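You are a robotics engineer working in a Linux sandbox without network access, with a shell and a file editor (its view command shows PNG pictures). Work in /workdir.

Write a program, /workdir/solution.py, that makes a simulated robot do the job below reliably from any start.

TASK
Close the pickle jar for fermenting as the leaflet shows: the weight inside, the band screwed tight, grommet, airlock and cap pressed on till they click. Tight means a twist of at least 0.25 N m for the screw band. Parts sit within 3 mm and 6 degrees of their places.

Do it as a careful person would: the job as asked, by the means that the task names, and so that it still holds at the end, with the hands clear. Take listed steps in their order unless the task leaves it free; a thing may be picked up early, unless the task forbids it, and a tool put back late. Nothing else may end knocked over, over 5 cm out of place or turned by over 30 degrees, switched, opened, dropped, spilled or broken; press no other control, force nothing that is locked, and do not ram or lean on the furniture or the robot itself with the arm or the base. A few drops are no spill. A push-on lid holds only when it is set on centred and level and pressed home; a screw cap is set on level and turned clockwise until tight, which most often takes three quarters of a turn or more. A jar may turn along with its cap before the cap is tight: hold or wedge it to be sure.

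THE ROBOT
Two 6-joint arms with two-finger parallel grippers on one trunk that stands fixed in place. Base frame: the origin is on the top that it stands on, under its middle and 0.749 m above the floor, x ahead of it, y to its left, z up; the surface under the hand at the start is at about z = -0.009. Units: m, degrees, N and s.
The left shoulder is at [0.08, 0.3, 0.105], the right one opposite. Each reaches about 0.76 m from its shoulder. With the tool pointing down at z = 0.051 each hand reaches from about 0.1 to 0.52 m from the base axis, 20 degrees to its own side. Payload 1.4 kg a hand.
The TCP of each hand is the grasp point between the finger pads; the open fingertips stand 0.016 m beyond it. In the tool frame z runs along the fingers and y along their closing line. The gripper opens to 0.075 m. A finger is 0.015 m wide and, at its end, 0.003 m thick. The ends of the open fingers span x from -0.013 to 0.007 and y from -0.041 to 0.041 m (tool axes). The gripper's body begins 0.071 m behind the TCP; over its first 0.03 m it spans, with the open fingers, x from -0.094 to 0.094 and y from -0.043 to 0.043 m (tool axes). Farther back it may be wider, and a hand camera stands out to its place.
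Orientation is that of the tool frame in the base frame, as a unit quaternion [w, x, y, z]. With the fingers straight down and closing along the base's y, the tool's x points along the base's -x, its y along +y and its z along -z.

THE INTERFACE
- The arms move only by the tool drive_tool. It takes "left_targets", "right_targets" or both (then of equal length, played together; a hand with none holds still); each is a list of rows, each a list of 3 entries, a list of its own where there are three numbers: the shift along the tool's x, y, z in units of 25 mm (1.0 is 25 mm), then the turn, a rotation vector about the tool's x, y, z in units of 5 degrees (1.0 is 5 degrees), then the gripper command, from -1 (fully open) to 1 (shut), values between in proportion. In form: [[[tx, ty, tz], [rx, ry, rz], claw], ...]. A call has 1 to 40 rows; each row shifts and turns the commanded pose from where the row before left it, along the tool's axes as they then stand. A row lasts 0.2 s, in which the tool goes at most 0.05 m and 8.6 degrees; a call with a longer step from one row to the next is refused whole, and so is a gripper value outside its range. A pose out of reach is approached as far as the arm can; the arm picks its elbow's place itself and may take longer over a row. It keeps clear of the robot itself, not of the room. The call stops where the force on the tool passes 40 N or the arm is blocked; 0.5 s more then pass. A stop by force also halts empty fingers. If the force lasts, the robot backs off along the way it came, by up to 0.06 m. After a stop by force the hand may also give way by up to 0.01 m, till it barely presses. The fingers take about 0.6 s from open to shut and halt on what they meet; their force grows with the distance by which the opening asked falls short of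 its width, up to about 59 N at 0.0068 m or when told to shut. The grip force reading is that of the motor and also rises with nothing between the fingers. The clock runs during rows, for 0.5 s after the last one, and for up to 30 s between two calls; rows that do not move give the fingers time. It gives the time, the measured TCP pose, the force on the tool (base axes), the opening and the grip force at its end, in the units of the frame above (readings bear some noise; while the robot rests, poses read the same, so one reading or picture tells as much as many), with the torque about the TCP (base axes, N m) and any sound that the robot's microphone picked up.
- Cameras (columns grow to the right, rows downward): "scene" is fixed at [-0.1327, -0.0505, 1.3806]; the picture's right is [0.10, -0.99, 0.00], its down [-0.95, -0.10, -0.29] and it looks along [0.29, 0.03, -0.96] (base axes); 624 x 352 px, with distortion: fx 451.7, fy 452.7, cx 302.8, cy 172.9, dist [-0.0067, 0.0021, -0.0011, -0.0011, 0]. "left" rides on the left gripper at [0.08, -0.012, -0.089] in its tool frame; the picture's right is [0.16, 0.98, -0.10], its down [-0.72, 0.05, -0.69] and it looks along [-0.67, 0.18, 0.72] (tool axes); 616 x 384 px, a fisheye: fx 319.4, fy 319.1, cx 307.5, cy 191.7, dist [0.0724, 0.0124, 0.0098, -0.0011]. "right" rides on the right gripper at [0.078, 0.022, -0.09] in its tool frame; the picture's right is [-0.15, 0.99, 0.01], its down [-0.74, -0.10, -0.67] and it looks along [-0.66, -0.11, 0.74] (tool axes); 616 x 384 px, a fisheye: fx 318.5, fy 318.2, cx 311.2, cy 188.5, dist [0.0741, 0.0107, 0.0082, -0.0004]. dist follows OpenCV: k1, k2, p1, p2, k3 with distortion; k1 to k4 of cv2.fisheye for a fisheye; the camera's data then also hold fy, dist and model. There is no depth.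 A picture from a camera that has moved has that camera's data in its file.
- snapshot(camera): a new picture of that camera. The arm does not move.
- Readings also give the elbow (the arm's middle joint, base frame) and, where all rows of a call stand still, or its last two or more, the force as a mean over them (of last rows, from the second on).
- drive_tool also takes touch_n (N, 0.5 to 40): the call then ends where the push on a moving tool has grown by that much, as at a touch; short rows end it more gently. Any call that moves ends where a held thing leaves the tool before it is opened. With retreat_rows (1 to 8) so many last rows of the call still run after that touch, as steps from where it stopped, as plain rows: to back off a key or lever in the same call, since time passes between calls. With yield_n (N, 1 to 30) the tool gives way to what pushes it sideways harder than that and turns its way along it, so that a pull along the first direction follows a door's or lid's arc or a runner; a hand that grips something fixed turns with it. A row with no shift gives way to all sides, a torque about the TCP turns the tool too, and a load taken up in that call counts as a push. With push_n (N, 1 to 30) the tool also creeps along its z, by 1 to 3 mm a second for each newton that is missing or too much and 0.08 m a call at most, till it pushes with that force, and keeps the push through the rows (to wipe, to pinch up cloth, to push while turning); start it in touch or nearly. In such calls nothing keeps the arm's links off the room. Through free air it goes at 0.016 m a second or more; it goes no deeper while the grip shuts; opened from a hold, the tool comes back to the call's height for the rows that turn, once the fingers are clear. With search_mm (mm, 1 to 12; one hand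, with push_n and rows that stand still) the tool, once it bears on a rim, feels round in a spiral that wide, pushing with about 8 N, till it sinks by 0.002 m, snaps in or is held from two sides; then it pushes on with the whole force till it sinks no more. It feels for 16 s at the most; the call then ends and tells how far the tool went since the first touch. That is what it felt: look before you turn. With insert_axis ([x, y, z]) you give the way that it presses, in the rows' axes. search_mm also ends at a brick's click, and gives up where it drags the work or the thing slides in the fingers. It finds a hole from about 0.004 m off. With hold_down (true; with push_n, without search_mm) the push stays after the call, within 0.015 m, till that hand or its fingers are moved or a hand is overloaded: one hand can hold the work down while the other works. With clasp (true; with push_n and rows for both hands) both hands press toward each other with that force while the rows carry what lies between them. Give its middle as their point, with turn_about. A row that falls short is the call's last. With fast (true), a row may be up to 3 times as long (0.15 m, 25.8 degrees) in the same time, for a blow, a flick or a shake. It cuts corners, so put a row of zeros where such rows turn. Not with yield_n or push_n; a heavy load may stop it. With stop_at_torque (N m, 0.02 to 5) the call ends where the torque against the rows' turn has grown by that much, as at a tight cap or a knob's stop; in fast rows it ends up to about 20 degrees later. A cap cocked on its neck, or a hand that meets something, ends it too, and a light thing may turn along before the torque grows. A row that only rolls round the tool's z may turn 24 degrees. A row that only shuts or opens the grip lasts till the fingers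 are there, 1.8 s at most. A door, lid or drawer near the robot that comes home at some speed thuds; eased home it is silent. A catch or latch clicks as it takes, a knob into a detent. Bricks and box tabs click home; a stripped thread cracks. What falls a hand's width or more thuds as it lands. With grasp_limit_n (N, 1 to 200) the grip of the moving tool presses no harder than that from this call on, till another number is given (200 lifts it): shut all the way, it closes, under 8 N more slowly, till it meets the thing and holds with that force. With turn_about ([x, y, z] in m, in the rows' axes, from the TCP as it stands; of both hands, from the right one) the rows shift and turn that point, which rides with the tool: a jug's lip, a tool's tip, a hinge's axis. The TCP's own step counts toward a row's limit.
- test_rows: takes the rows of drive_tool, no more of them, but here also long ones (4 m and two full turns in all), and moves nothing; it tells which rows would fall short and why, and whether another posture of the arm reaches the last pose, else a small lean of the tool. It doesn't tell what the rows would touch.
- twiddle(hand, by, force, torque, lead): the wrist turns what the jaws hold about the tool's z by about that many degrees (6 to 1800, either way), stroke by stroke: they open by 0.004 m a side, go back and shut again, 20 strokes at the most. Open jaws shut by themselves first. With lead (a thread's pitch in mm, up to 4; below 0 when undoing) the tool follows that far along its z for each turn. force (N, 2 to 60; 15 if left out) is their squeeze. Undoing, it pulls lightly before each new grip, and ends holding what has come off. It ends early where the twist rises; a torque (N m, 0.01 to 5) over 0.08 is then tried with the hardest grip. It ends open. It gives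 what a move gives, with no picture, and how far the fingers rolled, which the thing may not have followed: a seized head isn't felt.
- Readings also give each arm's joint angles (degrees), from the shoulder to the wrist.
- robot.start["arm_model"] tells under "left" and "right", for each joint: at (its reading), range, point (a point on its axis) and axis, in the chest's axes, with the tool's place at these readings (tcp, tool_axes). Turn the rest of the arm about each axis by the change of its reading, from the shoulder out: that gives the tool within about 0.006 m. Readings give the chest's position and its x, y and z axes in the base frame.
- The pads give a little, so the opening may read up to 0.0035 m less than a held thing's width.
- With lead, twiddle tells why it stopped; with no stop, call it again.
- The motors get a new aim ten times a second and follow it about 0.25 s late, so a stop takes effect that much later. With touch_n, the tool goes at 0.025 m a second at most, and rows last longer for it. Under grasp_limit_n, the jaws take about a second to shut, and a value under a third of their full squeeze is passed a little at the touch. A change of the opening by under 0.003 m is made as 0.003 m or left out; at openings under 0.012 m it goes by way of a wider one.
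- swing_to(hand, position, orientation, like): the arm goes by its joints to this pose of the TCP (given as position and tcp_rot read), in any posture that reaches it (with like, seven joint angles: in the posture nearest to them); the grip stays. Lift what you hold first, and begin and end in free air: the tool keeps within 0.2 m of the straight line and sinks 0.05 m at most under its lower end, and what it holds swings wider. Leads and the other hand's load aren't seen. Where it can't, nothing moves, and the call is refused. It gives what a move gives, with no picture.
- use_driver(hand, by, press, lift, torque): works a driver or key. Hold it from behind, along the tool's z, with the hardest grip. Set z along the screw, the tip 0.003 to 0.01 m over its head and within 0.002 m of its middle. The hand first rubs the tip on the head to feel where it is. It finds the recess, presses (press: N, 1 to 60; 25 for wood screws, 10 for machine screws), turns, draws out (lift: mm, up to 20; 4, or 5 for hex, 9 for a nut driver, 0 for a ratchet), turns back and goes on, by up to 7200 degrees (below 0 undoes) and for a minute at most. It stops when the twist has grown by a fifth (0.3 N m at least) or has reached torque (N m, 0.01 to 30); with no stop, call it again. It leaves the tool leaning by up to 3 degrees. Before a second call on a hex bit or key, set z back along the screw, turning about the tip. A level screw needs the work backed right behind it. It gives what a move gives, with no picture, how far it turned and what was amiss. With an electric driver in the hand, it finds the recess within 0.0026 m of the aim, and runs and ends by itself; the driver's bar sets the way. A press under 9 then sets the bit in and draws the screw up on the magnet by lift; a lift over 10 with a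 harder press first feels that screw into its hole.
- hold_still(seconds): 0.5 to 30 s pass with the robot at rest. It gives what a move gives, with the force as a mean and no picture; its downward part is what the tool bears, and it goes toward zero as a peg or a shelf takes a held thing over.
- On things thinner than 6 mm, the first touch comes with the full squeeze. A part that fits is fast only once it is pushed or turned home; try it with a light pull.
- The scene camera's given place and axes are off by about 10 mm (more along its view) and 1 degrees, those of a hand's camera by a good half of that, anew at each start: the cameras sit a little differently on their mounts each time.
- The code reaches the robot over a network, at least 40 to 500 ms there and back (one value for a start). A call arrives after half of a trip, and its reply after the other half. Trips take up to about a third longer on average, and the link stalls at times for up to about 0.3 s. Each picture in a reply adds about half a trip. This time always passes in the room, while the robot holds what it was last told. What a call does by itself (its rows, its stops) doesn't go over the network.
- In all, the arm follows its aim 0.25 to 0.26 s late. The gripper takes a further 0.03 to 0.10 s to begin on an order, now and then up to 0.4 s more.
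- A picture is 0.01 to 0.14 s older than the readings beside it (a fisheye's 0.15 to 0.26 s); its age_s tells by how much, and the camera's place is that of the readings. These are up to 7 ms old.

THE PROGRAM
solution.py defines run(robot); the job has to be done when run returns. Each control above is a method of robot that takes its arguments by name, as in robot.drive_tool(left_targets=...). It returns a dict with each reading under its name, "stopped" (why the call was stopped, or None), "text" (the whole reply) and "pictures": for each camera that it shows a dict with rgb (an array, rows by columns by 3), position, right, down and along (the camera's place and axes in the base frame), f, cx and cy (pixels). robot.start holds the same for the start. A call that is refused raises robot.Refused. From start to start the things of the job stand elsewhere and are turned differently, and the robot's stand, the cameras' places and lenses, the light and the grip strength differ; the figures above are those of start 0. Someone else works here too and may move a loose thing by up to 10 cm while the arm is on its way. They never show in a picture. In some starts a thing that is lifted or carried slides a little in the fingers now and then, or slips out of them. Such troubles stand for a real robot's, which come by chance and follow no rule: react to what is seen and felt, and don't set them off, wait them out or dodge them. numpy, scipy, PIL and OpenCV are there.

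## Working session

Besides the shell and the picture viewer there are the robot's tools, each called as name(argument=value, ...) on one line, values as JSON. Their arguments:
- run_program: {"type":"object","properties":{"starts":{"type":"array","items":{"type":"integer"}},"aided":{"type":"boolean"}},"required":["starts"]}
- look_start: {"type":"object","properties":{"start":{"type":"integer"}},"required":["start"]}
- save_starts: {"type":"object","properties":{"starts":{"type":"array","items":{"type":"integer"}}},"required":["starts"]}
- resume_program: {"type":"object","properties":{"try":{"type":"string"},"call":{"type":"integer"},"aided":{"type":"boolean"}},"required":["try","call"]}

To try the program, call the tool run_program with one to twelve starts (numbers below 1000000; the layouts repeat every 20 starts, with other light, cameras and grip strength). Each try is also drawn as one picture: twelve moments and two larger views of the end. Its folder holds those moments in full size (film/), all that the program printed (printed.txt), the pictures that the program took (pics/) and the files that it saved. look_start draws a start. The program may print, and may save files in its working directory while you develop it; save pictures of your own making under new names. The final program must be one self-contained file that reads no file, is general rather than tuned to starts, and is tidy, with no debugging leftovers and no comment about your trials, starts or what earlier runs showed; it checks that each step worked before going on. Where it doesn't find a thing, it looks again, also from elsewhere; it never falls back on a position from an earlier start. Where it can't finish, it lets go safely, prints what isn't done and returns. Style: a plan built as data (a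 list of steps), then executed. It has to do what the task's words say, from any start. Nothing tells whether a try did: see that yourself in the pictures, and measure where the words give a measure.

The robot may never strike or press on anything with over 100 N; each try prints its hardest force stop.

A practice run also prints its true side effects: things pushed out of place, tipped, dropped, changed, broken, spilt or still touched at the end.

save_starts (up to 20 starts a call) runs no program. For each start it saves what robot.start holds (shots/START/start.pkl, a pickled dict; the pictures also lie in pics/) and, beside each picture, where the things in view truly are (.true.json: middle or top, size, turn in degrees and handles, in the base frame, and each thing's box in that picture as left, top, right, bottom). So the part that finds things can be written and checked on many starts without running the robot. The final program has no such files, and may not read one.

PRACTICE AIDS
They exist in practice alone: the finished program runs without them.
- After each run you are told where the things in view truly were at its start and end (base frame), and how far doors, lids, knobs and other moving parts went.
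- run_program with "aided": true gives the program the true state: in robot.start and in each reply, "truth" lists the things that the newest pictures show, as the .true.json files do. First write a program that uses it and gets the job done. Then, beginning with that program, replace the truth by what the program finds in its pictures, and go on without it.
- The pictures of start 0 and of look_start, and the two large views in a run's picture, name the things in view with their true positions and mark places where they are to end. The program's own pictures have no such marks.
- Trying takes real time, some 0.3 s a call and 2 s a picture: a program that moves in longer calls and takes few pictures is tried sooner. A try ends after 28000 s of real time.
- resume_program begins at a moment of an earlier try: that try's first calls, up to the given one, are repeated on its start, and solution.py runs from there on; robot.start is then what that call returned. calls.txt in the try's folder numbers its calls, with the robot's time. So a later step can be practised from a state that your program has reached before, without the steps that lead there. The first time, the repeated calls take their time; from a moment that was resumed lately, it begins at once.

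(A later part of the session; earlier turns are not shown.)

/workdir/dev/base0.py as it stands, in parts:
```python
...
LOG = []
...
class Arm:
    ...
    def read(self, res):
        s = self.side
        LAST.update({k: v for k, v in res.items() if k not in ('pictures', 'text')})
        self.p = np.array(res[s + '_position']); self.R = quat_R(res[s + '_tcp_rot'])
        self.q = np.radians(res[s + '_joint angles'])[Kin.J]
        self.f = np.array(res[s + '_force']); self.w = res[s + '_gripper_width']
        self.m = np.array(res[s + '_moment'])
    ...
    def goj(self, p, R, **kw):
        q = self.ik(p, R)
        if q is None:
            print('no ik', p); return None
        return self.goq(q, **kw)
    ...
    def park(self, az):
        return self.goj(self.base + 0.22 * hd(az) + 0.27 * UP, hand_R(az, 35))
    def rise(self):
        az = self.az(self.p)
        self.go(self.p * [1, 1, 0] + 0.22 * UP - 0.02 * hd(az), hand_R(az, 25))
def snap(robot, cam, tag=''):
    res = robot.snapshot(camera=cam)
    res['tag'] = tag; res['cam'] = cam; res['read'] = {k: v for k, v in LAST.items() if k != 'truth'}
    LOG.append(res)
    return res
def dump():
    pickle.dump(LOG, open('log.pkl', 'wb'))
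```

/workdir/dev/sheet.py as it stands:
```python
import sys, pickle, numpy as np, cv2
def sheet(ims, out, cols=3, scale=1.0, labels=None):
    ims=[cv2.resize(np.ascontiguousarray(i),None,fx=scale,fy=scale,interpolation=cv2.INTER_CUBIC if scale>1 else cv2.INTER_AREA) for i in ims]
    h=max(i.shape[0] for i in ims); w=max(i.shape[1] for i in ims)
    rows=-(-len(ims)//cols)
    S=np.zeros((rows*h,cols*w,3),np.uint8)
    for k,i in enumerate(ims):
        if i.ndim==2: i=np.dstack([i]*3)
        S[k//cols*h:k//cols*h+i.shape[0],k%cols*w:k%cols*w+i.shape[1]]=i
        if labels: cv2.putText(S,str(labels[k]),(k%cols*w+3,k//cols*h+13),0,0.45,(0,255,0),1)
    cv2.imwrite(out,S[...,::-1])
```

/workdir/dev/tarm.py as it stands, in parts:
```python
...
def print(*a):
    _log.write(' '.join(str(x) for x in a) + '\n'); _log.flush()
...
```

```bash
mkdir -p /workdir/src && cd /workdir/src && cat > s1_geom.py <<'E'
"""Closes a pickle jar for fermenting with a two-armed robot.

The program surveys the table, calibrates both arms against what their cameras see, and then
works through PLAN. Lengths are metres and angles radians, unless a name or comment says otherwise.
"""
from dataclasses import dataclass
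from functools import cached_property
from itertools import product

import cv2
import numpy as np
from scipy.optimize import least_squares
from scipy.spatial.transform import Rotation

MM, DEG = 1e-3, np.pi / 180
AHEAD, LEFT, UP = np.eye(3)
FLAT = AHEAD + LEFT
FULL_OPENING = 0.075


# ---------------------------------------------------------------- geometry

def norm(v):
    return np.linalg.norm(v, axis=-1)


def dot(a, b):
    return (a * b).sum(-1)


def unit(v):
    return v / (norm(v)[..., None] + 1e-12)


def along(amount, direction):
    return np.asarray(amount)[..., None] * direction


def turn(vector):
    """Rotation matrices for rotation vectors."""
    vector = np.asarray(vector, float)
    return Rotation.from_rotvec(vector.reshape(-1, 3)).as_matrix().reshape(vector.shape + (3,))


def about(axis, angle):
    return turn(along(angle, axis))


def turn_vector(matrix):
    return Rotation.from_matrix(matrix).as_rotvec()


def apply(matrix, v):
    return (matrix @ np.asarray(v)[..., None])[..., 0]


def angle_between(a, b):
    return np.arctan2(norm(np.cross(a, b)), dot(a, b))


def swing(a, b):
    """The shortest rotation that takes direction a to direction b."""
    return about(unit(np.cross(a, b)), angle_between(a, b))


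def frame(axis):
    """A rotation whose z is the given axis."""
    x = unit(np.cross(LEFT if abs(axis[1]) < 0.9 else AHEAD, axis))
    return np.array([x, np.cross(axis, x), axis]).T


def squared_up(matrix):
    u, _, vt = np.linalg.svd(matrix)
    return u @ vt


def heading(angle):
    return along(np.cos(angle), AHEAD) + along(np.sin(angle), LEFT)


def bearing(v):
    return np.arctan2(v[..., 1], v[..., 0])


def grid(*axes):
    """All combinations of the given values, one in each row."""
    return np.stack(np.meshgrid(*axes, indexing='ij'), -1).reshape(-1, len(axes)).astype(float)


def spread(limit, step):
    count = int(limit / step + 0.5)
    return np.arange(-count, count + 1) * step


def hand_axes(yaw, pitch, lean=0.0, roll=0.0):
    """Tool axes for fingers that point down, pitched toward the heading yaw and leant sideways."""
    return (about(UP, yaw) @ about(-LEFT, pitch) @ about(AHEAD, lean)
            @ np.diag([-1.0, 1.0, -1.0]) @ about(UP, roll))


class Linkage:
    """Closed-form kinematics of an arm: base yaw, three pitch joints, wrist lean and roll."""

    def __init__(self, model, chest):
        used = [0, 1, 3, 4, 5, 6]
        points, axes = np.array(model['point'])[used] + chest, np.array(model['axis'])[used]
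        tcp, tool = np.array(model['tcp']) + chest, squared_up(np.array(model['tool_axes']).T)
        wrist = points[5] + axes[5] * dot(points[4] - points[5], axes[5])
        self.base = points[0] * FLAT
        plane = np.array([unit((wrist - self.base) * FLAT), UP]).T
        chain = (np.vstack([points[1:4], wrist]) - self.base) @ plane
        self.shoulder, self.lengths = chain[0], norm(np.diff(chain, axis=0))
        self.wrist = (wrist - tcp) @ tool
        q = self.joints(tcp, tool)
        inward = -heading(q[0] + np.pi / 2)
        own_axes = np.array([UP, inward, inward, inward, np.cross(inward, tool[:, 2]), tool[:, 2]])
        travel = np.radians(np.array(model['range']) - np.array(model['at'])[:, None])[used]
        self.limits = np.sort(q[:, None] + np.sign(dot(own_axes, axes))[:, None] * travel)

    def joints(self, position, axes):
        """Joint angles for tool poses; a pose out of reach gives an elbow beyond its limit."""
        upper, fore, link = self.lengths
        wrist = position + axes @ self.wrist - self.base
        yaw = bearing(wrist)
        local = about(UP, -yaw) @ axes
        pitch = np.arctan2(local[..., 0, 2], -local[..., 2, 2])
        out = norm(wrist * FLAT) - link * np.sin(pitch) - self.shoulder[0]
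        up = wrist[..., 2] + link * np.cos(pitch) - self.shoulder[1]
        stretch = (out ** 2 + up ** 2 - upper ** 2 - fore ** 2) / (2 * upper * fore)
        elbow = np.where(stretch < 0.97, -np.arccos(np.clip(stretch, -1, 1)), np.pi)
        shoulder = np.arctan2(up, out) - np.arctan2(fore * np.sin(elbow), upper + fore * np.cos(elbow))
        return np.stack([yaw, shoulder, elbow, pitch - shoulder - elbow,
                         np.arcsin(np.clip(local[..., 1, 2], -1, 1)),
                         np.arctan2(local[..., 1, 0], local[..., 1, 1])], -1)

    def skeleton(self, q):
        """Places of shoulder, elbow, wrist pitch joint and wrist centre."""
        out = heading(q[..., 0])
        slopes = np.cumsum(q[..., 1:4], -1) - [0, 0, np.pi / 2]
        points = [self.base + self.shoulder[0] * out + self.shoulder[1] * UP]
        for i, length in enumerate(self.lengths):
            points.append(points[-1] + length * (along(np.cos(slopes[..., i]), out)
                                                 + along(np.sin(slopes[..., i]), UP)))
        return points

    def pose(self, q):
        axes = hand_axes(q[..., 0], q[..., 1:4].sum(-1), q[..., 4], q[..., 5])
        return self.skeleton(q)[-1] - axes @ self.wrist, axes

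    def slack(self, q):
        """How far the nearest joint is from its limit."""
        return np.minimum(q - self.limits[:, 0], self.limits[:, 1] - q).min(-1)

E
cat > ../dev/t_link.py <<'E'
exec(open('../src/s1_geom.py').read())
import pickle,json,glob
np.set_printoptions(linewidth=200,suppress=True,precision=3)
for s in (3,4,6):
    st=pickle.load(open(f'../shots/{s}/start.pkl','rb'))
    for h in ('left','right'):
        k=Linkage(st['arm_model'][h],np.array(st['chest position'])); print(k.base,k.shoulder,k.lengths,k.wrist,(k.limits/DEG).round(0).ravel())
st=pickle.load(open(f'../shots/3/start.pkl','rb'))
L=pickle.load(open('../runs/004_start3/log.pkl','rb'))
for h in ('left','right'):
    k=Linkage(st['arm_model'][h],np.array(st['chest position']))
    for l in [l for l in L if l['cam']==h][::6]:
        r=l['read']; R=Rotation.from_quat(np.roll(r[h+'_tcp_rot'],-1)).as_matrix(); p=np.array(r[h+'_position']); q=k.joints(p,R)
        print((q/DEG).round(1),r[h+'_joint angles'],norm(k.pose(q)[0]-p).round(6))
S={}
for s in range(40):
    st=pickle.load(open(f'../shots/{s}/start.pkl','rb'))
    if s<20: print(s,st['left_position'],st['right_position'],st['right_tcp_rot']) if abs(st['right_position'][0]-.4)>.01 or abs(st['left_position'][0]-.4)>.01 or st['right_position'][2]>.14 or st['left_position'][2]>.14 else 0
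E
cd ../dev; python t_link.py; ls ../shots/3 ../shots/3/pics; head -c 600 ../shots/3/pics/*scene.true.json
```

```text
[0.06 0.3  0.  ] [0.02  0.105] [0.264 0.252 0.074] [-0.044  0.    -0.166] [-173.  148.  -28.  178. -161.   12.  -12.  164.  -88.   88. -118.  118.]
[ 0.06 -0.3   0.  ] [0.02  0.105] [0.264 0.252 0.074] [-0.044  0.    -0.166] [-148.  173.  -28.  178. -161.   12.  -12.  164.  -88.   88. -118.  118.]
[0.06 0.3  0.  ] [0.02  0.105] [0.264 0.252 0.074] [-0.044  0.    -0.166] [-173.  148.  -28.  178. -161.   12.  -12.  164.  -88.   88. -118.  118.]
[ 0.06 -0.3   0.  ] [0.02  0.105] [0.264 0.252 0.074] [-0.044 -0.    -0.166] [-148.  173.  -28.  178. -161.   12.  -12.  164.  -88.   88. -118.  118.]
[0.06 0.3  0.  ] [0.02  0.105] [0.264 0.252 0.074] [-0.044  0.    -0.166] [-173.  148.  -28.  178. -161.   12.  -12.  164.  -88.   88. -118.  118.]
[ 0.06 -0.3   0.  ] [0.02  0.105] [0.264 0.252 0.074] [-0.044  0.    -0.166] [-148.  173.  -28.  178. -161.   12.  -12.  164.  -88.   88. -118.  118.]
[ -9.6 106.  -84.7  -0.5 -41.5 -83.3] [9.7, -16.0, 0.0, 98.6, 76.6, 48.5, 83.4] 0.0
[-32.5  65.6 -73.7  30.6   0.1  -0.2] [32.5, 24.5, 0.0, 87.4, 45.7, 90.0, 0.1] 0.0
[-48.7  87.9 -67.8   4.2   5.7 -12.3] [48.7, 2.1, 0.0, 81.5, 72.0, 95.7, 12.3] 0.0
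[ 20.4 105.9 -85.   -0.6 -41.8 -83.1] [20.4, -16.1, 0.0, 98.8, 76.7, 131.8, -83.2] 0.0
[  23.2   96.1 -100.7   26.7    0.     0. ] [23.2, -6.1, 0.0, 114.4, 49.5, 90.0, 0.0] 0.0
[ 31.6  74.3 -84.1  31.8   0.1  -0.2] [31.6, 15.7, 0.0, 97.8, 44.4, 89.8, -0.2] 0.0
[ 56.4 111.7 -86.   19.   -0.9   1.2] [56.4, -21.7, 0.0, 99.7, 57.4, 90.9, 1.1] 0.0
4 [0.3994, 0.2975, 0.1209] [0.2999, -0.2421, 0.1306] [0.0, -0.003, 1.0, 0.003]
6 [0.3972, 0.2969, 0.1414] [0.3079, -0.2979, 0.1807] [0.249, 0.002, 0.969, 0.003]
19 [0.3987, 0.2973, 0.1284] [0.388, -0.2197, 0.1313] [0.0, -0.003, 1.0, 0.003]
../shots/3:
pics
start.pkl

../shots/3/pics:
000_left.json
000_left.png
000_left.true.json
000_right.json
000_right.png
000_right.true.json
000_scene.json
000_scene.png
000_scene.true.json
{"time_s": 0.0, "things": [{"name": "pickle jar", "centre": [0.212, 0.128, 0.073], "size": [0.084, 0.084, 0.124], "yaw": -126.0, "tilt": 0, "foot_top_z": [0.011, 0.135], "box": [236, 231, 278, 279]}, {"name": "glass weight", "centre": [0.439, 0.057, 0.022], "size": [0.043, 0.043, 0.023], "yaw": 24.0, "tilt": 0, "foot_top_z": [0.011, 0.034], "box": [180, 174, 200, 192]}, {"name": "sealing ring", "centre": [0.416, 0.121, 0.015], "size": [0.053, 0.053, 0.008], "yaw": 28.0, "tilt": 0, "foot_top_z": [0.011, 0.019], "box": [170, 199, 195, 223]}, {"name": "vented lid", "centre": [0.31, -0.096, 0.015]
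```

```bash
cd /workdir/dev && cat > e7.py <<'E'
def run(robot):
    L, Rr = Arm(robot, 'left'), Arm(robot, 'right')
    LOG.append(robot.start)
    for A in (L, Rr):
        A.K = Linkage(robot.start['arm_model'][A.side], np.array(robot.start['chest position']))
        A.rise(); snap(robot, A.side, 'risen'); A.park(A.s * 45)
    snap(robot, 'scene', 'scene')
    for A in (L, Rr):
        A.claw = 1
        for q in ((20, 106, -85, 0, -42, -83), (-15, 106, -85, 0, -42, -83), (-15, 112, -100, 3, 0, 0), (-52, 112, -98, 8, 0, 0), (-62, 106, -85, 0, 42, 83)):
            A.goj(*A.K.pose(np.array(q) * [A.s, 1, 1, 1, A.s, A.s] * DEG)); snap(robot, A.side, 'survey')
        A.park(A.s * 45)
    dump()
def print(*a):
    if a[-1]: __builtins__['print'](a[-1]) if isinstance(__builtins__, dict) else __builtins__.print(a[-1])
E
(cat ../src/s1_geom.py; sed 's/def unit/def unit_old/' kin.py; cat base0.py e7.py) > ../solution.py
python - <<'E'
exec(open('../src/s1_geom.py').read())
import pickle
st=pickle.load(open(f'../shots/3/start.pkl','rb'))
k=Linkage(st['arm_model']['left'],np.array(st['chest position']))
for q in ((20, 106, -85, 0, -42, -83), (-15, 106, -85, 0, -42, -83), (-15, 112, -100, 3, 0, 0), (-52, 112, -98, 8, 0, 0), (-62, 106, -85, 0, 42, 83)):
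    p,R=k.pose(np.array(q)*DEG); print(p.round(3),(p+R@[.08,-.012,-.089]).round(3),(R@[-.67,.18,.72]).round(2))
E
```

```text
[0.333 0.246 0.29 ] [0.295 0.232 0.403] [ 0.24  0.12 -0.96]
[0.253 0.099 0.29 ] [0.213 0.11  0.403] [ 0.26 -0.04 -0.96]
[0.241 0.251 0.159] [0.141 0.266 0.224] [ 0.85 -0.04 -0.52]
[0.192 0.13  0.172] [0.117 0.208 0.224] [ 0.69 -0.59 -0.42]
[0.299 0.157 0.29 ] [0.268 0.212 0.393] [ 0.28 -0.52 -0.81]
```

```bash
cd /workdir/dev && sed -i 's/(-15, 112, -100, 3, 0, 0), (-52, 112, -98, 8, 0, 0)/(-15, 110, -87, -7, 0, 0), (-52, 112, -88, -2, 0, 0)/; s/((20, 106/((28, 106/' e7.py && (cat ../src/s1_geom.py; sed 's/def unit/def unit_old/' kin.py; cat base0.py e7.py) > ../solution.py
```

```text
(no output)
```

run_program(starts=[0,1,2,3,4,5,6,7,8,9,10,11], aided=true)

```text
start 0: the program ran to its end; ended at 54 s after 29 calls; force stops 0; side effects: none; picture: runs/010_start0/film.png
truly, at the start (base frame, m): pickle jar middle [0.297, 0.159, 0.068], turned -97.0 degrees; glass weight middle [0.21, 0.342, 0.018], turned 156.0 degrees; sealing ring middle [0.296, 0.003, 0.01], turned 32.0 degrees; vented lid middle [0.429, 0.248, 0.011], turned -178.0 degrees; airlock float middle [0.214, 0.107, 0.021], turned -91.0 degrees; screw band middle [0.329, 0.305, 0.016], turned 35.0 degrees; grommet middle [0.223, -0.087, -0.002], turned 134.0 degrees; airlock middle [0.374, 0.048, 0.04], turned -89.0 degrees; airlock cap middle [0.44, 0.055, 0.012], turned 63.0 degrees; pickling board middle [0.322, 0.167, 0.007], turned -89.0 degrees; pickling leaflet middle [0.607, -0.125, 0.124], turned -87.0 degrees; vinegar cruet middle [0.252, -0.61, 0.063], turned -113.0 degrees; cruet stand middle [0.353, -0.702, 0.006], turned -88.0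 degrees
truly, at the end (base frame, m): pickle jar middle [0.297, 0.159, 0.068], turned -97.0 degrees; glass weight middle [0.21, 0.342, 0.018], turned 156.0 degrees; sealing ring middle [0.296, 0.003, 0.01], turned 32.0 degrees; vented lid middle [0.429, 0.248, 0.011], turned -178.0 degrees; airlock float middle [0.214, 0.107, 0.021], turned -91.0 degrees; screw band middle [0.329, 0.305, 0.016], turned 35.0 degrees; grommet middle [0.223, -0.087, -0.002], turned 134.0 degrees; airlock middle [0.374, 0.048, 0.04], turned -89.0 degrees; airlock cap middle [0.44, 0.055, 0.012], turned 63.0 degrees; vinegar cruet middle [0.252, -0.61, 0.063], turned -113.0 degrees; cruet stand middle [0.353, -0.702, 0.006], turned -88.0 degrees; pickling board middle [0.322, 0.167, 0.007], turned -89.0 degrees

start 1: the program ran to its end; ended at 56 s after 29 calls; force stops 0; side effects: none; picture: runs/010_start1/film.png
truly, at the start (base frame, m): pickle jar middle [0.296, 0.099, 0.07], turned 83.0 degrees; glass weight middle [0.449, 0.319, 0.02], turned -75.0 degrees; sealing ring middle [0.273, 0.254, 0.012], turned 104.0 degrees; vented lid middle [0.386, 0.144, 0.013], turned -142.0 degrees; airlock float middle [0.245, -0.146, 0.008], turned 49.0 degrees; screw band middle [0.251, 0.348, 0.018], turned -170.0 degrees; grommet middle [0.183, -0.078, 0.015], turned 115.0 degrees; airlock middle [0.373, 0.004, 0.042], turned -93.0 degrees; airlock cap middle [0.36, -0.094, 0.014], turned 46.0 degrees; pickling board middle [0.328, 0.127, 0.009], turned -93.0 degrees; pickling leaflet middle [0.584, -0.095, 0.126], turned -93.0 degrees
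truly, at the end (base frame, m): pickle jar middle [0.296, 0.099, 0.07], turned 83.0 degrees; glass weight middle [0.449, 0.319, 0.02], turned -75.0 degrees; sealing ring middle [0.273, 0.254, 0.012], turned 104.0 degrees; vented lid middle [0.386, 0.144, 0.013], turned -142.0 degrees; airlock float middle [0.245, -0.146, 0.008], turned 49.0 degrees; screw band middle [0.251, 0.348, 0.018], turned -170.0 degrees; grommet middle [0.183, -0.078, 0.015], turned 115.0 degrees; airlock middle [0.373, 0.004, 0.042], turned -93.0 degrees; airlock cap middle [0.36, -0.094, 0.014], turned 46.0 degrees; vinegar cruet middle [0.124, -0.688, 0.065], turned -131.0 degrees; cruet stand middle [0.268, -0.736, 0.008], turned -141.0 degrees

start 2: the program ran to its end; ended at 46 s after 29 calls; force stops 0; side effects: none; picture: runs/010_start2/film.png
truly, at the start (base frame, m): pickle jar middle [0.35, 0.045, 0.072], turned 6.0 degrees; glass weight middle [0.412, 0.244, 0.021], turned 5.0 degrees; sealing ring middle [0.275, 0.289, 0.014], turned 98.0 degrees; vented lid middle [0.394, 0.34, -0.001], turned 57.0 degrees; airlock float middle [0.323, -0.047, 0.025], turned 68.0 degrees; screw band middle [0.512, 0.127, 0.017], turned 115.0 degrees; grommet middle [0.304, -0.195, 0.002], turned -116.0 degrees; airlock middle [0.402, -0.065, 0.043], turned -94.0 degrees; airlock cap middle [0.458, -0.111, 0.016], turned 108.0 degrees; pickling leaflet middle [0.615, -0.16, 0.127], turned -94.0 degrees; pickling board middle [0.36, 0.058, 0.011], turned -94.0 degrees; vinegar cruet middle [0.201, -0.684, 0.067], turned -114.0 degrees
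truly, at the end (base frame, m): pickle jar middle [0.35, 0.045, 0.072], turned 6.0 degrees; glass weight middle [0.412, 0.244, 0.021], turned 5.0 degrees; sealing ring middle [0.275, 0.289, 0.014], turned 98.0 degrees; vented lid middle [0.394, 0.34, -0.001], turned 57.0 degrees; airlock float middle [0.323, -0.047, 0.025], turned 68.0 degrees; screw band middle [0.512, 0.127, 0.017], turned 115.0 degrees; grommet middle [0.304, -0.195, 0.002], turned -116.0 degrees; airlock middle [0.402, -0.065, 0.043], turned -94.0 degrees; airlock cap middle [0.458, -0.111, 0.016], turned 108.0 degrees; vinegar cruet middle [0.201, -0.684, 0.067], turned -114.0 degrees; cruet stand middle [0.292, -0.774, 0.01], turned -94.0 degrees

start 3: the program ran to its end; ended at 50 s after 29 calls; force stops 0; side effects: none; picture: runs/010_start3/film.png
truly, at the start (base frame, m): pickle jar middle [0.212, 0.128, 0.073], turned -126.0 degrees; glass weight middle [0.439, 0.057, 0.022], turned 24.0 degrees; sealing ring middle [0.416, 0.121, 0.015], turned 28.0 degrees; vented lid middle [0.31, -0.096, 0.015], turned -83.0 degrees; airlock float middle [0.409, -0.086, 0.026], turned -55.0 degrees; screw band middle [0.35, 0.158, 0.021], turned -111.0 degrees; grommet middle [0.216, -0.019, 0.018], turned -179.0 degrees; airlock middle [0.347, -0.177, 0.044], turned -95.0 degrees; airlock cap middle [0.29, -0.267, 0.017], turned -90.0 degrees; pickling leaflet middle [0.55, -0.255, 0.128], turned -97.0 degrees; pickling board middle [0.309, -0.053, 0.012], turned -95.0 degrees
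truly, at the end (base frame, m): pickle jar middle [0.212, 0.128, 0.073], turned -126.0 degrees; glass weight middle [0.439, 0.057, 0.022], turned 24.0 degrees; sealing ring middle [0.416, 0.121, 0.015], turned 28.0 degrees; vented lid middle [0.31, -0.096, 0.015], turned -83.0 degrees; airlock float middle [0.409, -0.086, 0.026], turned -55.0 degrees; screw band middle [0.35, 0.158, 0.021], turned -111.0 degrees; grommet middle [0.216, -0.019, 0.018], turned -179.0 degrees; airlock middle [0.347, -0.177, 0.044], turned -95.0 degrees; airlock cap middle [0.29, -0.267, 0.017], turned -90.0 degrees; pickling leaflet middle [0.55, -0.255, 0.128], turned -97.0 degrees; vinegar cruet middle [0.093, -0.796, 0.068], turned -98.0 degrees

start 4: the program ran to its end; ended at 45 s after 29 calls; force stops 0; side effects: none; picture: runs/010_start4/film.png
truly, at the start (base frame, m): pickle jar middle [0.153, 0.052, 0.07], turned -140.0 degrees; glass weight middle [0.459, 0.18, 0.005], turned -53.0 degrees; sealing ring middle [0.359, 0.238, -0.003], turned 159.0 degrees; vented lid middle [0.348, -0.089, 0.013], turned -60.0 degrees; airlock float middle [-0.018, -0.113, 0.004], turned 61.0 degrees; screw band middle [0.449, 0.04, 0.018], turned -13.0 degrees; grommet middle [0.266, 0.194, 0.015], turned -57.0 degrees; airlock middle [0.227, -0.15, 0.042], turned -116.0 degrees; airlock cap middle [0.293, -0.198, 0.014], turned -96.0 degrees; pickling leaflet middle [0.358, -0.344, 0.126], turned -126.0 degrees; pickling board middle [0.258, -0.023, 0.009], turned -126.0 degrees
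truly, at the end (base frame, m): pickle jar middle [0.153, 0.052, 0.07], turned -140.0 degrees; glass weight middle [0.459, 0.18, 0.005], turned -53.0 degrees; sealing ring middle [0.359, 0.238, -0.003], turned 159.0 degrees; vented lid middle [0.348, -0.089, 0.013], turned -60.0 degrees; airlock float middle [-0.018, -0.113, 0.004], turned 61.0 degrees; screw band middle [0.449, 0.04, 0.018], turned -13.0 degrees; grommet middle [0.266, 0.194, 0.015], turned -57.0 degrees; airlock middle [0.227, -0.15, 0.042], turned -116.0 degrees; airlock cap middle [0.293, -0.198, 0.014], turned -96.0 degrees; pickling leaflet middle [0.358, -0.344, 0.126], turned -126.0 degrees

start 5: the program ran to its end; ended at 48 s after 29 calls; force stops 0; side effects: none; picture: runs/010_start5/film.png
truly, at the start (base frame, m): pickle jar middle [0.339, 0.068, 0.072], turned 31.0 degrees; glass weight middle [0.397, 0.242, 0.022], turned 38.0 degrees; sealing ring middle [0.429, 0.14, 0.014], turned -134.0 degrees; vented lid middle [0.208, 0.26, 0.011], turned 62.0 degrees; airlock float middle [0.407, 0.073, 0.025], turned 63.0 degrees; screw band middle [0.209, 0.065, 0.02], turned -166.0 degrees; grommet middle [0.277, -0.1, 0.017], turned 121.0 degrees; airlock middle [0.371, -0.097, 0.044], turned -87.0 degrees; airlock cap middle [0.407, -0.167, 0.016], turned 16.0 degrees; pickling leaflet middle [0.606, -0.124, 0.128], turned -83.0 degrees; pickling board middle [0.314, 0.02, 0.011], turned -87.0 degrees
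truly, at the end (base frame, m): pickle jar middle [0.339, 0.068, 0.072], turned 31.0 degrees; glass weight middle [0.397, 0.242, 0.022], turned 38.0 degrees; sealing ring middle [0.429, 0.14, 0.014], turned -134.0 degrees; vented lid middle [0.208, 0.26, 0.011], turned 62.0 degrees; airlock float middle [0.407, 0.073, 0.025], turned 63.0 degrees; screw band middle [0.209, 0.065, 0.02], turned -166.0 degrees; grommet middle [0.277, -0.1, 0.017], turned 121.0 degrees; airlock middle [0.371, -0.097, 0.044], turned -87.0 degrees; airlock cap middle [0.407, -0.167, 0.016], turned 16.0 degrees; vinegar cruet middle [0.27, -0.75, 0.067], turned -104.0 degrees; cruet stand middle [0.379, -0.761, 0.01], turned -86.0 degrees

start 6: the program ran to its end; ended at 46 s after 29 calls; force stops 0; side effects: none; picture: runs/010_start6/film.png
truly, at the start (base frame, m): pickle jar middle [0.4, 0.05, 0.075], turned 164.0 degrees; glass weight middle [0.099, -0.143, 0.024], turned -144.0 degrees; sealing ring middle [0.189, -0.071, 0.017], turned -111.0 degrees; vented lid middle [0.268, 0.043, 0.017], turned 165.0 degrees; airlock float middle [0.196, 0.119, 0.028], turned -134.0 degrees; screw band middle [0.132, 0.073, 0.02], turned -66.0 degrees; grommet middle [0.295, -0.029, 0.02], turned 76.0 degrees; airlock middle [0.24, -0.128, 0.046], turned 89.0 degrees; airlock cap middle [0.287, -0.151, 0.019], turned -118.0 degrees; pickling leaflet middle [0.379, -0.306, 0.13], turned -125.0 degrees; pickling board middle [0.261, 0.0, 0.014], turned -122.0 degrees
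truly, at the end (base frame, m): pickle jar middle [0.4, 0.05, 0.075], turned 164.0 degrees; glass weight middle [0.099, -0.143, 0.024], turned -144.0 degrees; sealing ring middle [0.189, -0.071, 0.017], turned -111.0 degrees; vented lid middle [0.268, 0.043, 0.017], turned 165.0 degrees; airlock float middle [0.196, 0.119, 0.028], turned -134.0 degrees; screw band middle [0.132, 0.073, 0.02], turned -66.0 degrees; grommet middle [0.295, -0.029, 0.02], turned 76.0 degrees; airlock middle [0.24, -0.128, 0.046], turned 89.0 degrees; airlock cap middle [0.287, -0.151, 0.019], turned -118.0 degrees; pickling leaflet middle [0.379, -0.306, 0.13], turned -125.0 degrees

start 7: the program ran to its end; ended at 44 s after 29 calls; force stops 0; side effects: none; picture: runs/010_start7/film.png
truly, at the start (base frame, m): pickle jar middle [0.394, 0.193, 0.069], turned -67.0 degrees; glass weight middle [0.137, 0.14, 0.013], turned -36.0 degrees; sealing ring middle [0.318, 0.394, -0.004], turned -134.0 degrees; vented lid middle [0.154, 0.321, 0.012], turned -82.0 degrees; airlock float middle [0.234, -0.104, 0.022], turned -50.0 degrees; screw band middle [0.185, 0.247, 0.017], turned 24.0 degrees; grommet middle [0.321, 0.165, 0.014], turned -147.0 degrees; airlock middle [0.346, 0.004, 0.041], turned -87.0 degrees; airlock cap middle [0.372, -0.123, 0.008], turned -7.0 degrees; pickling board middle [0.289, 0.121, 0.008], turned -87.0 degrees; pickling leaflet middle [0.562, -0.097, 0.125], turned -86.0 degrees; cruet stand middle [0.326, -0.713, 0.007], turned -87.0 degrees
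truly, at the end (base frame, m): pickle jar middle [0.394, 0.193, 0.069], turned -67.0 degrees; glass weight middle [0.137, 0.14, 0.013], turned -36.0 degrees; sealing ring middle [0.318, 0.394, -0.004], turned -134.0 degrees; vented lid middle [0.154, 0.321, 0.012], turned -82.0 degrees; airlock float middle [0.234, -0.104, 0.022], turned -50.0 degrees; screw band middle [0.185, 0.247, 0.017], turned 24.0 degrees; grommet middle [0.321, 0.165, 0.014], turned -147.0 degrees; airlock middle [0.346, 0.004, 0.041], turned -87.0 degrees; airlock cap middle [0.372, -0.123, 0.008], turned -7.0 degrees; vinegar cruet middle [0.207, -0.66, 0.064], turned -87.0 degrees; cruet stand middle [0.326, -0.713, 0.007], turned -87.0 degrees; pickling board middle [0.289, 0.121, 0.008], turned -87.0 degrees

start 8: the program ran to its end; ended at 48 s after 29 calls; force stops 0; side effects: none; picture: runs/010_start8/film.png
truly, at the start (base frame, m): pickle jar middle [0.3, -0.174, 0.07], turned -52.0 degrees; glass weight middle [0.466, 0.162, 0.02], turned -67.0 degrees; sealing ring middle [0.358, 0.24, 0.012], turned 13.0 degrees; vented lid middle [0.411, 0.002, 0.013], turned -54.0 degrees; airlock float middle [0.304, -0.085, 0.023], turned -92.0 degrees; screw band middle [0.262, 0.01, 0.018], turned 33.0 degrees; grommet middle [0.28, 0.064, 0.015], turned -178.0 degrees; airlock middle [0.418, -0.059, 0.042], turned -59.0 degrees; airlock cap middle [0.42, -0.111, 0.014], turned 171.0 degrees; pickling board middle [0.347, 0.05, 0.009], turned -80.0 degrees; pickling leaflet middle [0.638, -0.091, 0.126], turned -81.0 degrees; vinegar cruet middle [0.342, -0.693, 0.065], turned -30.0 degrees
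truly, at the end (base frame, m): pickle jar middle [0.3, -0.174, 0.07], turned -52.0 degrees; glass weight middle [0.466, 0.162, 0.02], turned -67.0 degrees; sealing ring middle [0.358, 0.24, 0.012], turned 13.0 degrees; vented lid middle [0.411, 0.002, 0.013], turned -54.0 degrees; airlock float middle [0.304, -0.085, 0.023], turned -92.0 degrees; screw band middle [0.262, 0.01, 0.018], turned 33.0 degrees; grommet middle [0.28, 0.064, 0.015], turned -178.0 degrees; airlock middle [0.418, -0.059, 0.042], turned -59.0 degrees; airlock cap middle [0.42, -0.111, 0.014], turned 171.0 degrees; vinegar cruet middle [0.342, -0.693, 0.065], turned -30.0 degrees

start 9: the program ran to its end; ended at 45 s after 29 calls; force stops 0; side effects: none; picture: runs/010_start9/film.png
truly, at the start (base frame, m): pickle jar middle [0.172, 0.171, 0.073], turned 172.0 degrees; glass weight middle [0.372, -0.01, 0.022], turned -153.0 degrees; sealing ring middle [0.232, -0.158, 0.015], turned 113.0 degrees; vented lid middle [0.193, -0.032, 0.015], turned -134.0 degrees; airlock float middle [0.245, -0.324, 0.011], turned -70.0 degrees; screw band middle [0.326, 0.233, 0.014], turned -114.0 degrees; grommet middle [0.438, 0.072, 0.018], turned 143.0 degrees; airlock middle [0.383, -0.149, 0.044], turned -85.0 degrees; airlock cap middle [0.392, -0.267, 0.017], turned 109.0 degrees; pickling leaflet middle [0.597, -0.243, 0.128], turned -89.0 degrees; pickling board middle [0.323, -0.033, 0.012], turned -85.0 degrees
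truly, at the end (base frame, m): pickle jar middle [0.172, 0.171, 0.073], turned 172.0 degrees; glass weight middle [0.372, -0.01, 0.022], turned -153.0 degrees; sealing ring middle [0.232, -0.158, 0.015], turned 113.0 degrees; airlock float middle [0.245, -0.324, 0.011], turned -70.0 degrees; screw band middle [0.326, 0.233, 0.014], turned -114.0 degrees; grommet middle [0.438, 0.072, 0.018], turned 143.0 degrees; airlock middle [0.383, -0.149, 0.044], turned -85.0 degrees; airlock cap middle [0.392, -0.267, 0.017], turned 109.0 degrees; vinegar cruet middle [0.245, -0.801, 0.068], turned -104.0 degrees

start 10: the program ran to its end; ended at 48 s after 29 calls; force stops 0; side effects: none; picture: runs/010_start10/film.png
truly, at the start (base frame, m): pickle jar middle [0.229, 0.039, 0.077], turned -13.0 degrees; glass weight middle [0.195, 0.319, 0.018], turned 12.0 degrees; sealing ring middle [0.167, 0.169, 0.019], turned -63.0 degrees; vented lid middle [0.288, 0.297, 0.019], turned -67.0 degrees; airlock float middle [0.241, -0.154, 0.03], turned -134.0 degrees; screw band middle [0.361, 0.054, 0.025], turned 83.0 degrees; grommet middle [0.179, -0.047, 0.022], turned -86.0 degrees; airlock middle [0.339, -0.053, 0.048], turned -93.0 degrees; airlock cap middle [0.281, -0.202, 0.006], turned -70.0 degrees; pickling leaflet middle [0.549, -0.145, 0.133], turned -87.0 degrees; pickling board middle [0.281, 0.064, 0.016], turned -86.0 degrees
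truly, at the end (base frame, m): pickle jar middle [0.229, 0.039, 0.077], turned -13.0 degrees; glass weight middle [0.195, 0.319, 0.018], turned 12.0 degrees; sealing ring middle [0.167, 0.169, 0.019], turned -63.0 degrees; vented lid middle [0.288, 0.297, 0.019], turned -67.0 degrees; airlock float middle [0.241, -0.154, 0.03], turned -134.0 degrees; screw band middle [0.361, 0.054, 0.025], turned 83.0 degrees; grommet middle [0.179, -0.047, 0.022], turned -86.0 degrees; airlock middle [0.339, -0.053, 0.048], turned -93.0 degrees; airlock cap middle [0.281, -0.202, 0.006], turned -70.0 degrees; vinegar cruet middle [0.181, -0.749, 0.072], turned -44.0 degrees; cruet stand middle [0.318, -0.781, 0.015], turned -87.0 degrees

start 11: the program ran to its end; ended at 45 s after 29 calls; force stops 0; side effects: none; picture: runs/010_start11/film.png
truly, at the start (base frame, m): pickle jar middle [0.226, -0.187, 0.067], turned 154.0 degrees; glass weight middle [0.143, 0.023, 0.025], turned 96.0 degrees; sealing ring middle [0.392, 0.309, 0.017], turned -86.0 degrees; vented lid middle [0.374, 0.095, 0.018], turned 106.0 degrees; airlock float middle [0.217, 0.22, 0.028], turned 119.0 degrees; screw band middle [0.379, 0.228, 0.023], turned 97.0 degrees; grommet middle [0.226, -0.03, 0.02], turned 70.0 degrees; airlock middle [0.317, -0.023, 0.047], turned -91.0 degrees; airlock cap middle [0.357, -0.069, 0.019], turned 103.0 degrees; pickling leaflet middle [0.525, -0.111, 0.131], turned -93.0 degrees; pickling board middle [0.268, 0.098, 0.014], turned -91.0 degrees
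truly, at the end (base frame, m): pickle jar middle [0.226, -0.187, 0.067], turned 154.0 degrees; glass weight middle [0.143, 0.023, 0.025], turned 96.0 degrees; sealing ring middle [0.392, 0.309, 0.017], turned -86.0 degrees; vented lid middle [0.374, 0.095, 0.018], turned 106.0 degrees; airlock float middle [0.217, 0.22, 0.028], turned 119.0 degrees; screw band middle [0.379, 0.228, 0.023], turned 97.0 degrees; grommet middle [0.226, -0.03, 0.02], turned 70.0 degrees; airlock middle [0.317, -0.023, 0.047], turned -91.0 degrees; airlock cap middle [0.357, -0.069, 0.019], turned 103.0 degrees; vinegar cruet middle [0.034, -0.639, 0.07], turned -48.0 degrees; cruet stand middle [0.204, -0.695, 0.013], turned -112.0 degrees; cruet leaflet middle [0.469, -0.779, 0.131], turned -93.0 degrees
```

run_program(starts=[12,13,14,15,16,17,18,19], aided=true)

```text
start 12: the program ran to its end; ended at 44 s after 29 calls; force stops 0; side effects: none; picture: runs/011_start12/film.png
truly, at the start (base frame, m): pickle jar middle [0.293, -0.085, 0.074], turned -32.0 degrees; glass weight middle [0.44, 0.006, 0.024], turned -130.0 degrees; sealing ring middle [0.221, 0.157, 0.016], turned 90.0 degrees; vented lid middle [0.31, 0.215, 0.002], turned -58.0 degrees; airlock float middle [0.453, -0.086, 0.027], turned 7.0 degrees; screw band middle [0.406, 0.213, 0.016], turned -8.0 degrees; grommet middle [0.203, 0.074, 0.019], turned 35.0 degrees; airlock middle [0.396, -0.169, 0.046], turned -86.0 degrees; airlock cap middle [0.455, -0.13, 0.018], turned 138.0 degrees; pickling leaflet middle [0.614, -0.2, 0.13], turned -87.0 degrees; pickling board middle [0.338, -0.053, 0.013], turned -86.0 degrees
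truly, at the end (base frame, m): pickle jar middle [0.293, -0.085, 0.074], turned -32.0 degrees; glass weight middle [0.44, 0.006, 0.024], turned -130.0 degrees; sealing ring middle [0.221, 0.157, 0.016], turned 90.0 degrees; vented lid middle [0.31, 0.215, 0.002], turned -58.0 degrees; airlock float middle [0.453, -0.086, 0.027], turned 7.0 degrees; screw band middle [0.406, 0.213, 0.016], turned -8.0 degrees; grommet middle [0.203, 0.074, 0.019], turned 35.0 degrees; airlock middle [0.396, -0.169, 0.046], turned -86.0 degrees; airlock cap middle [0.455, -0.13, 0.018], turned 138.0 degrees; vinegar cruet middle [0.247, -0.795, 0.069], turned -87.0 degrees

start 13: the program ran to its end; ended at 47 s after 29 calls; force stops 0; side effects: none; picture: runs/011_start13/film.png
truly, at the start (base frame, m): pickle jar middle [0.285, 0.157, 0.069], turned -104.0 degrees; glass weight middle [0.2, 0.036, 0.019], turned -171.0 degrees; sealing ring middle [0.368, 0.146, 0.011], turned -179.0 degrees; vented lid middle [0.147, 0.208, 0.012], turned -129.0 degrees; airlock float middle [0.2, -0.115, 0.007], turned 45.0 degrees; screw band middle [0.314, 0.378, 0.017], turned 154.0 degrees; grommet middle [0.38, 0.284, 0.014], turned 178.0 degrees; airlock middle [0.333, 0.045, 0.041], turned -90.0 degrees; airlock cap middle [0.391, -0.01, 0.013], turned 144.0 degrees; pickling board middle [0.282, 0.165, 0.008], turned -90.0 degrees; pickling leaflet middle [0.565, -0.044, 0.125], turned -88.0 degrees; vinegar cruet middle [0.208, -0.631, 0.064], turned -87.0 degrees; cruet stand middle [0.326, -0.684, 0.007], turned -87.0 degrees
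truly, at the end (base frame, m): pickle jar middle [0.285, 0.157, 0.069], turned -104.0 degrees; glass weight middle [0.2, 0.036, 0.019], turned -171.0 degrees; sealing ring middle [0.368, 0.146, 0.011], turned -179.0 degrees; vented lid middle [0.147, 0.208, 0.012], turned -129.0 degrees; airlock float middle [0.2, -0.115, 0.007], turned 45.0 degrees; screw band middle [0.314, 0.378, 0.017], turned 154.0 degrees; grommet middle [0.38, 0.284, 0.014], turned 178.0 degrees; airlock middle [0.333, 0.045, 0.041], turned -90.0 degrees; airlock cap middle [0.391, -0.01, 0.013], turned 144.0 degrees; vinegar cruet middle [0.208, -0.631, 0.064], turned -87.0 degrees; cruet stand middle [0.326, -0.684, 0.007], turned -87.0 degrees; pickling board middle [0.282, 0.165, 0.008], turned -90.0 degrees

start 14: the program ran to its end; ended at 45 s after 29 calls; force stops 0; side effects: none; picture: runs/011_start14/film.png
truly, at the start (base frame, m): pickle jar middle [0.28, 0.072, 0.069], turned 22.0 degrees; glass weight middle [0.278, -0.092, 0.019], turned -42.0 degrees; sealing ring middle [0.432, 0.167, 0.011], turned 12.0 degrees; vented lid middle [0.414, 0.084, 0.012], turned -59.0 degrees; airlock float middle [0.266, -0.21, 0.022], turned -90.0 degrees; screw band middle [0.199, 0.041, 0.017], turned -172.0 degrees; grommet middle [0.164, -0.115, 0.014], turned 41.0 degrees; airlock middle [0.348, -0.124, 0.041], turned -174.0 degrees; airlock cap middle [0.419, -0.194, 0.013], turned -157.0 degrees; pickling leaflet middle [0.59, -0.221, 0.125], turned -87.0 degrees; pickling board middle [0.302, -0.002, 0.008], turned -92.0 degrees
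truly, at the end (base frame, m): pickle jar middle [0.28, 0.072, 0.069], turned 22.0 degrees; glass weight middle [0.278, -0.092, 0.019], turned -42.0 degrees; sealing ring middle [0.432, 0.167, 0.011], turned 12.0 degrees; vented lid middle [0.414, 0.084, 0.012], turned -59.0 degrees; airlock float middle [0.266, -0.21, 0.022], turned -90.0 degrees; screw band middle [0.199, 0.041, 0.017], turned -172.0 degrees; airlock middle [0.348, -0.124, 0.041], turned -174.0 degrees; airlock cap middle [0.419, -0.194, 0.013], turned -157.0 degrees; rack upright middle [0.212, 0.76, 0.064], turned -87.0 degrees; rack upright middle [0.276, 0.764, 0.064], turned -87.0 degrees; rack upright middle [0.209, 0.82, 0.064], turned -87.0 degrees; rack upright middle [0.273, 0.824, 0.064], turned -87.0 degrees

start 15: the program ran to its end; ended at 51 s after 29 calls; force stops 0; side effects: none; picture: runs/011_start15/film.png
truly, at the start (base frame, m): pickle jar middle [0.268, -0.153, 0.07], turned 24.0 degrees; glass weight middle [0.268, 0.187, 0.019], turned 37.0 degrees; sealing ring middle [0.409, 0.017, 0.012], turned -36.0 degrees; vented lid middle [0.383, 0.253, -0.003], turned -25.0 degrees; airlock float middle [0.21, -0.032, 0.023], turned -149.0 degrees; screw band middle [0.422, 0.099, 0.018], turned 69.0 degrees; grommet middle [0.359, -0.094, 0.015], turned 12.0 degrees; airlock middle [0.366, -0.18, 0.041], turned -98.0 degrees; airlock cap middle [0.3, -0.313, -0.001], turned -1.0 degrees; pickling leaflet middle [0.584, -0.229, 0.126], turned -95.0 degrees; pickling board middle [0.334, -0.054, 0.009], turned -98.0 degrees
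truly, at the end (base frame, m): pickle jar middle [0.268, -0.153, 0.07], turned 24.0 degrees; glass weight middle [0.268, 0.187, 0.019], turned 37.0 degrees; sealing ring middle [0.409, 0.017, 0.012], turned -36.0 degrees; vented lid middle [0.383, 0.253, -0.003], turned -25.0 degrees; airlock float middle [0.21, -0.032, 0.023], turned -149.0 degrees; screw band middle [0.422, 0.099, 0.018], turned 69.0 degrees; grommet middle [0.359, -0.094, 0.015], turned 12.0 degrees; airlock middle [0.366, -0.18, 0.041], turned -98.0 degrees; airlock cap middle [0.3, -0.313, -0.001], turned -1.0 degrees; vinegar cruet middle [0.097, -0.749, 0.065], turned -64.0 degrees

start 16: the program ran to its end; ended at 47 s after 29 calls; force stops 0; side effects: none; picture: runs/011_start16/film.png
truly, at the start (base frame, m): pickle jar middle [0.388, 0.034, 0.07], turned -152.0 degrees; glass weight middle [0.218, -0.044, 0.019], turned -93.0 degrees; sealing ring middle [0.19, 0.22, 0.012], turned -41.0 degrees; vented lid middle [0.4, 0.151, 0.012], turned 84.0 degrees; airlock float middle [0.278, 0.106, 0.023], turned 92.0 degrees; screw band middle [0.305, 0.305, 0.014], turned -94.0 degrees; grommet middle [0.259, -0.177, 0.015], turned -66.0 degrees; airlock middle [0.408, -0.055, 0.041], turned -79.0 degrees; airlock cap middle [0.431, -0.222, -0.001], turned -17.0 degrees; pickling board middle [0.336, 0.053, 0.009], turned -79.0 degrees; pickling leaflet middle [0.639, -0.077, 0.126], turned -79.0 degrees
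truly, at the end (base frame, m): pickle jar middle [0.388, 0.034, 0.07], turned -152.0 degrees; glass weight middle [0.218, -0.044, 0.019], turned -93.0 degrees; sealing ring middle [0.19, 0.22, 0.012], turned -41.0 degrees; vented lid middle [0.4, 0.151, 0.012], turned 84.0 degrees; airlock float middle [0.278, 0.106, 0.023], turned 92.0 degrees; screw band middle [0.305, 0.305, 0.014], turned -94.0 degrees; grommet middle [0.259, -0.177, 0.015], turned -66.0 degrees; airlock middle [0.408, -0.055, 0.041], turned -79.0 degrees; airlock cap middle [0.431, -0.222, -0.001], turned -17.0 degrees; vinegar cruet middle [0.373, -0.756, 0.065], turned -43.0 degrees

start 17: the program ran to its end; ended at 45 s after 29 calls; force stops 0; side effects: none; picture: runs/011_start17/film.png
truly, at the start (base frame, m): pickle jar middle [0.286, -0.033, 0.07], turned -138.0 degrees; glass weight middle [0.325, -0.15, 0.019], turned -6.0 degrees; sealing ring middle [0.235, 0.223, 0.006], turned 113.0 degrees; vented lid middle [0.233, 0.106, 0.012], turned -142.0 degrees; airlock float middle [0.399, -0.058, 0.023], turned 128.0 degrees; screw band middle [0.325, 0.169, 0.018], turned 74.0 degrees; grommet middle [0.438, -0.081, 0.015], turned 3.0 degrees; airlock middle [0.402, -0.155, 0.041], turned -91.0 degrees; airlock cap middle [0.409, -0.261, 0.014], turned -115.0 degrees; pickling leaflet middle [0.617, -0.291, 0.125], turned -92.0 degrees; pickling board middle [0.354, -0.033, 0.009], turned -91.0 degrees
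truly, at the end (base frame, m): pickle jar middle [0.286, -0.033, 0.07], turned -138.0 degrees; glass weight middle [0.325, -0.15, 0.019], turned -6.0 degrees; sealing ring middle [0.235, 0.223, 0.006], turned 113.0 degrees; vented lid middle [0.233, 0.106, 0.012], turned -142.0 degrees; airlock float middle [0.399, -0.058, 0.023], turned 128.0 degrees; screw band middle [0.325, 0.169, 0.018], turned 74.0 degrees; grommet middle [0.438, -0.081, 0.015], turned 3.0 degrees; airlock middle [0.402, -0.155, 0.041], turned -91.0 degrees; airlock cap middle [0.409, -0.261, 0.014], turned -115.0 degrees; rack upright middle [0.316, 0.768, 0.065], turned -91.0 degrees; rack upright middle [0.38, 0.766, 0.065], turned -91.0 degrees; vinegar cruet middle [0.167, -0.822, 0.065], turned -90.0 degrees; rack upright middle [0.318, 0.828, 0.065], turned -91.0 degrees

start 18: the program ran to its end; ended at 49 s after 29 calls; force stops 0; side effects: none; picture: runs/011_start18/film.png
truly, at the start (base frame, m): pickle jar middle [0.446, 0.125, 0.075], turned -87.0 degrees; glass weight middle [0.275, 0.292, 0.024], turned -139.0 degrees; sealing ring middle [0.281, 0.023, 0.017], turned 162.0 degrees; vented lid middle [0.385, 0.015, 0.017], turned 160.0 degrees; airlock float middle [0.439, 0.05, 0.028], turned 122.0 degrees; screw band middle [0.363, 0.288, 0.023], turned 97.0 degrees; grommet middle [0.272, 0.09, 0.02], turned -118.0 degrees; airlock middle [0.384, -0.061, 0.046], turned -93.0 degrees; airlock cap middle [0.356, -0.172, 0.019], turned -7.0 degrees; pickling leaflet middle [0.588, -0.209, 0.131], turned -96.0 degrees; pickling board middle [0.34, 0.061, 0.014], turned -93.0 degrees
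truly, at the end (base frame, m): pickle jar middle [0.446, 0.125, 0.075], turned -87.0 degrees; glass weight middle [0.275, 0.292, 0.024], turned -139.0 degrees; sealing ring middle [0.281, 0.023, 0.017], turned 162.0 degrees; vented lid middle [0.385, 0.015, 0.017], turned 160.0 degrees; airlock float middle [0.439, 0.05, 0.028], turned 122.0 degrees; screw band middle [0.363, 0.288, 0.023], turned 97.0 degrees; grommet middle [0.272, 0.09, 0.02], turned -118.0 degrees; airlock middle [0.384, -0.061, 0.046], turned -93.0 degrees; airlock cap middle [0.356, -0.172, 0.019], turned -7.0 degrees; vinegar cruet middle [0.122, -0.735, 0.07], turned -97.0 degrees; cruet stand middle [0.229, -0.809, 0.013], turned -97.0 degrees

start 19: the program ran to its end; ended at 50 s after 29 calls; force stops 0; side effects: none; picture: runs/011_start19/film.png
truly, at the start (base frame, m): pickle jar middle [0.193, -0.049, 0.077], turned 5.0 degrees; glass weight middle [0.463, 0.271, 0.026], turned 99.0 degrees; sealing ring middle [0.373, 0.367, 0.004], turned 166.0 degrees; vented lid middle [0.248, 0.291, 0.019], turned 44.0 degrees; airlock float middle [0.18, 0.069, 0.03], turned -148.0 degrees; screw band middle [0.388, 0.037, 0.025], turned -134.0 degrees; grommet middle [0.375, 0.251, 0.022], turned 138.0 degrees; airlock middle [0.334, -0.029, 0.048], turned -103.0 degrees; airlock cap middle [0.274, -0.167, 0.006], turned 168.0 degrees; pickling leaflet middle [0.528, -0.141, 0.132], turned -102.0 degrees; pickling board middle [0.313, 0.1, 0.016], turned -103.0 degrees
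truly, at the end (base frame, m): pickle jar middle [0.193, -0.049, 0.077], turned 5.0 degrees; glass weight middle [0.463, 0.271, 0.026], turned 99.0 degrees; sealing ring middle [0.373, 0.367, 0.004], turned 166.0 degrees; vented lid middle [0.248, 0.291, 0.019], turned 44.0 degrees; airlock float middle [0.18, 0.069, 0.03], turned -148.0 degrees; screw band middle [0.388, 0.037, 0.025], turned -134.0 degrees; grommet middle [0.375, 0.251, 0.022], turned 138.0 degrees; airlock middle [0.334, -0.029, 0.048], turned -103.0 degrees; airlock cap middle [0.274, -0.167, 0.006], turned 168.0 degrees; cruet stand middle [0.11, -0.71, 0.015], turned -103.0 degrees; vinegar cruet middle [0.0, -0.683, 0.072], turned -137.0 degrees; cruet leaflet middle [0.358, -0.805, 0.132], turned -103.0 degrees; pickling board middle [0.313, 0.1, 0.016], turned -103.0 degrees
```

```bash
cd /workdir/dev && python -c "
from sheet import *
L=pickle.load(open('../runs/010_start4/log.pkl','rb'))
S=L[3:]
sheet([l['pictures'][l['cam']]['rgb'][::-1,::-1] for l in S]+[L[0]['pictures']['scene']['rgb']],'../v/a.png',3,1)
"
```

```text
(no output)
```

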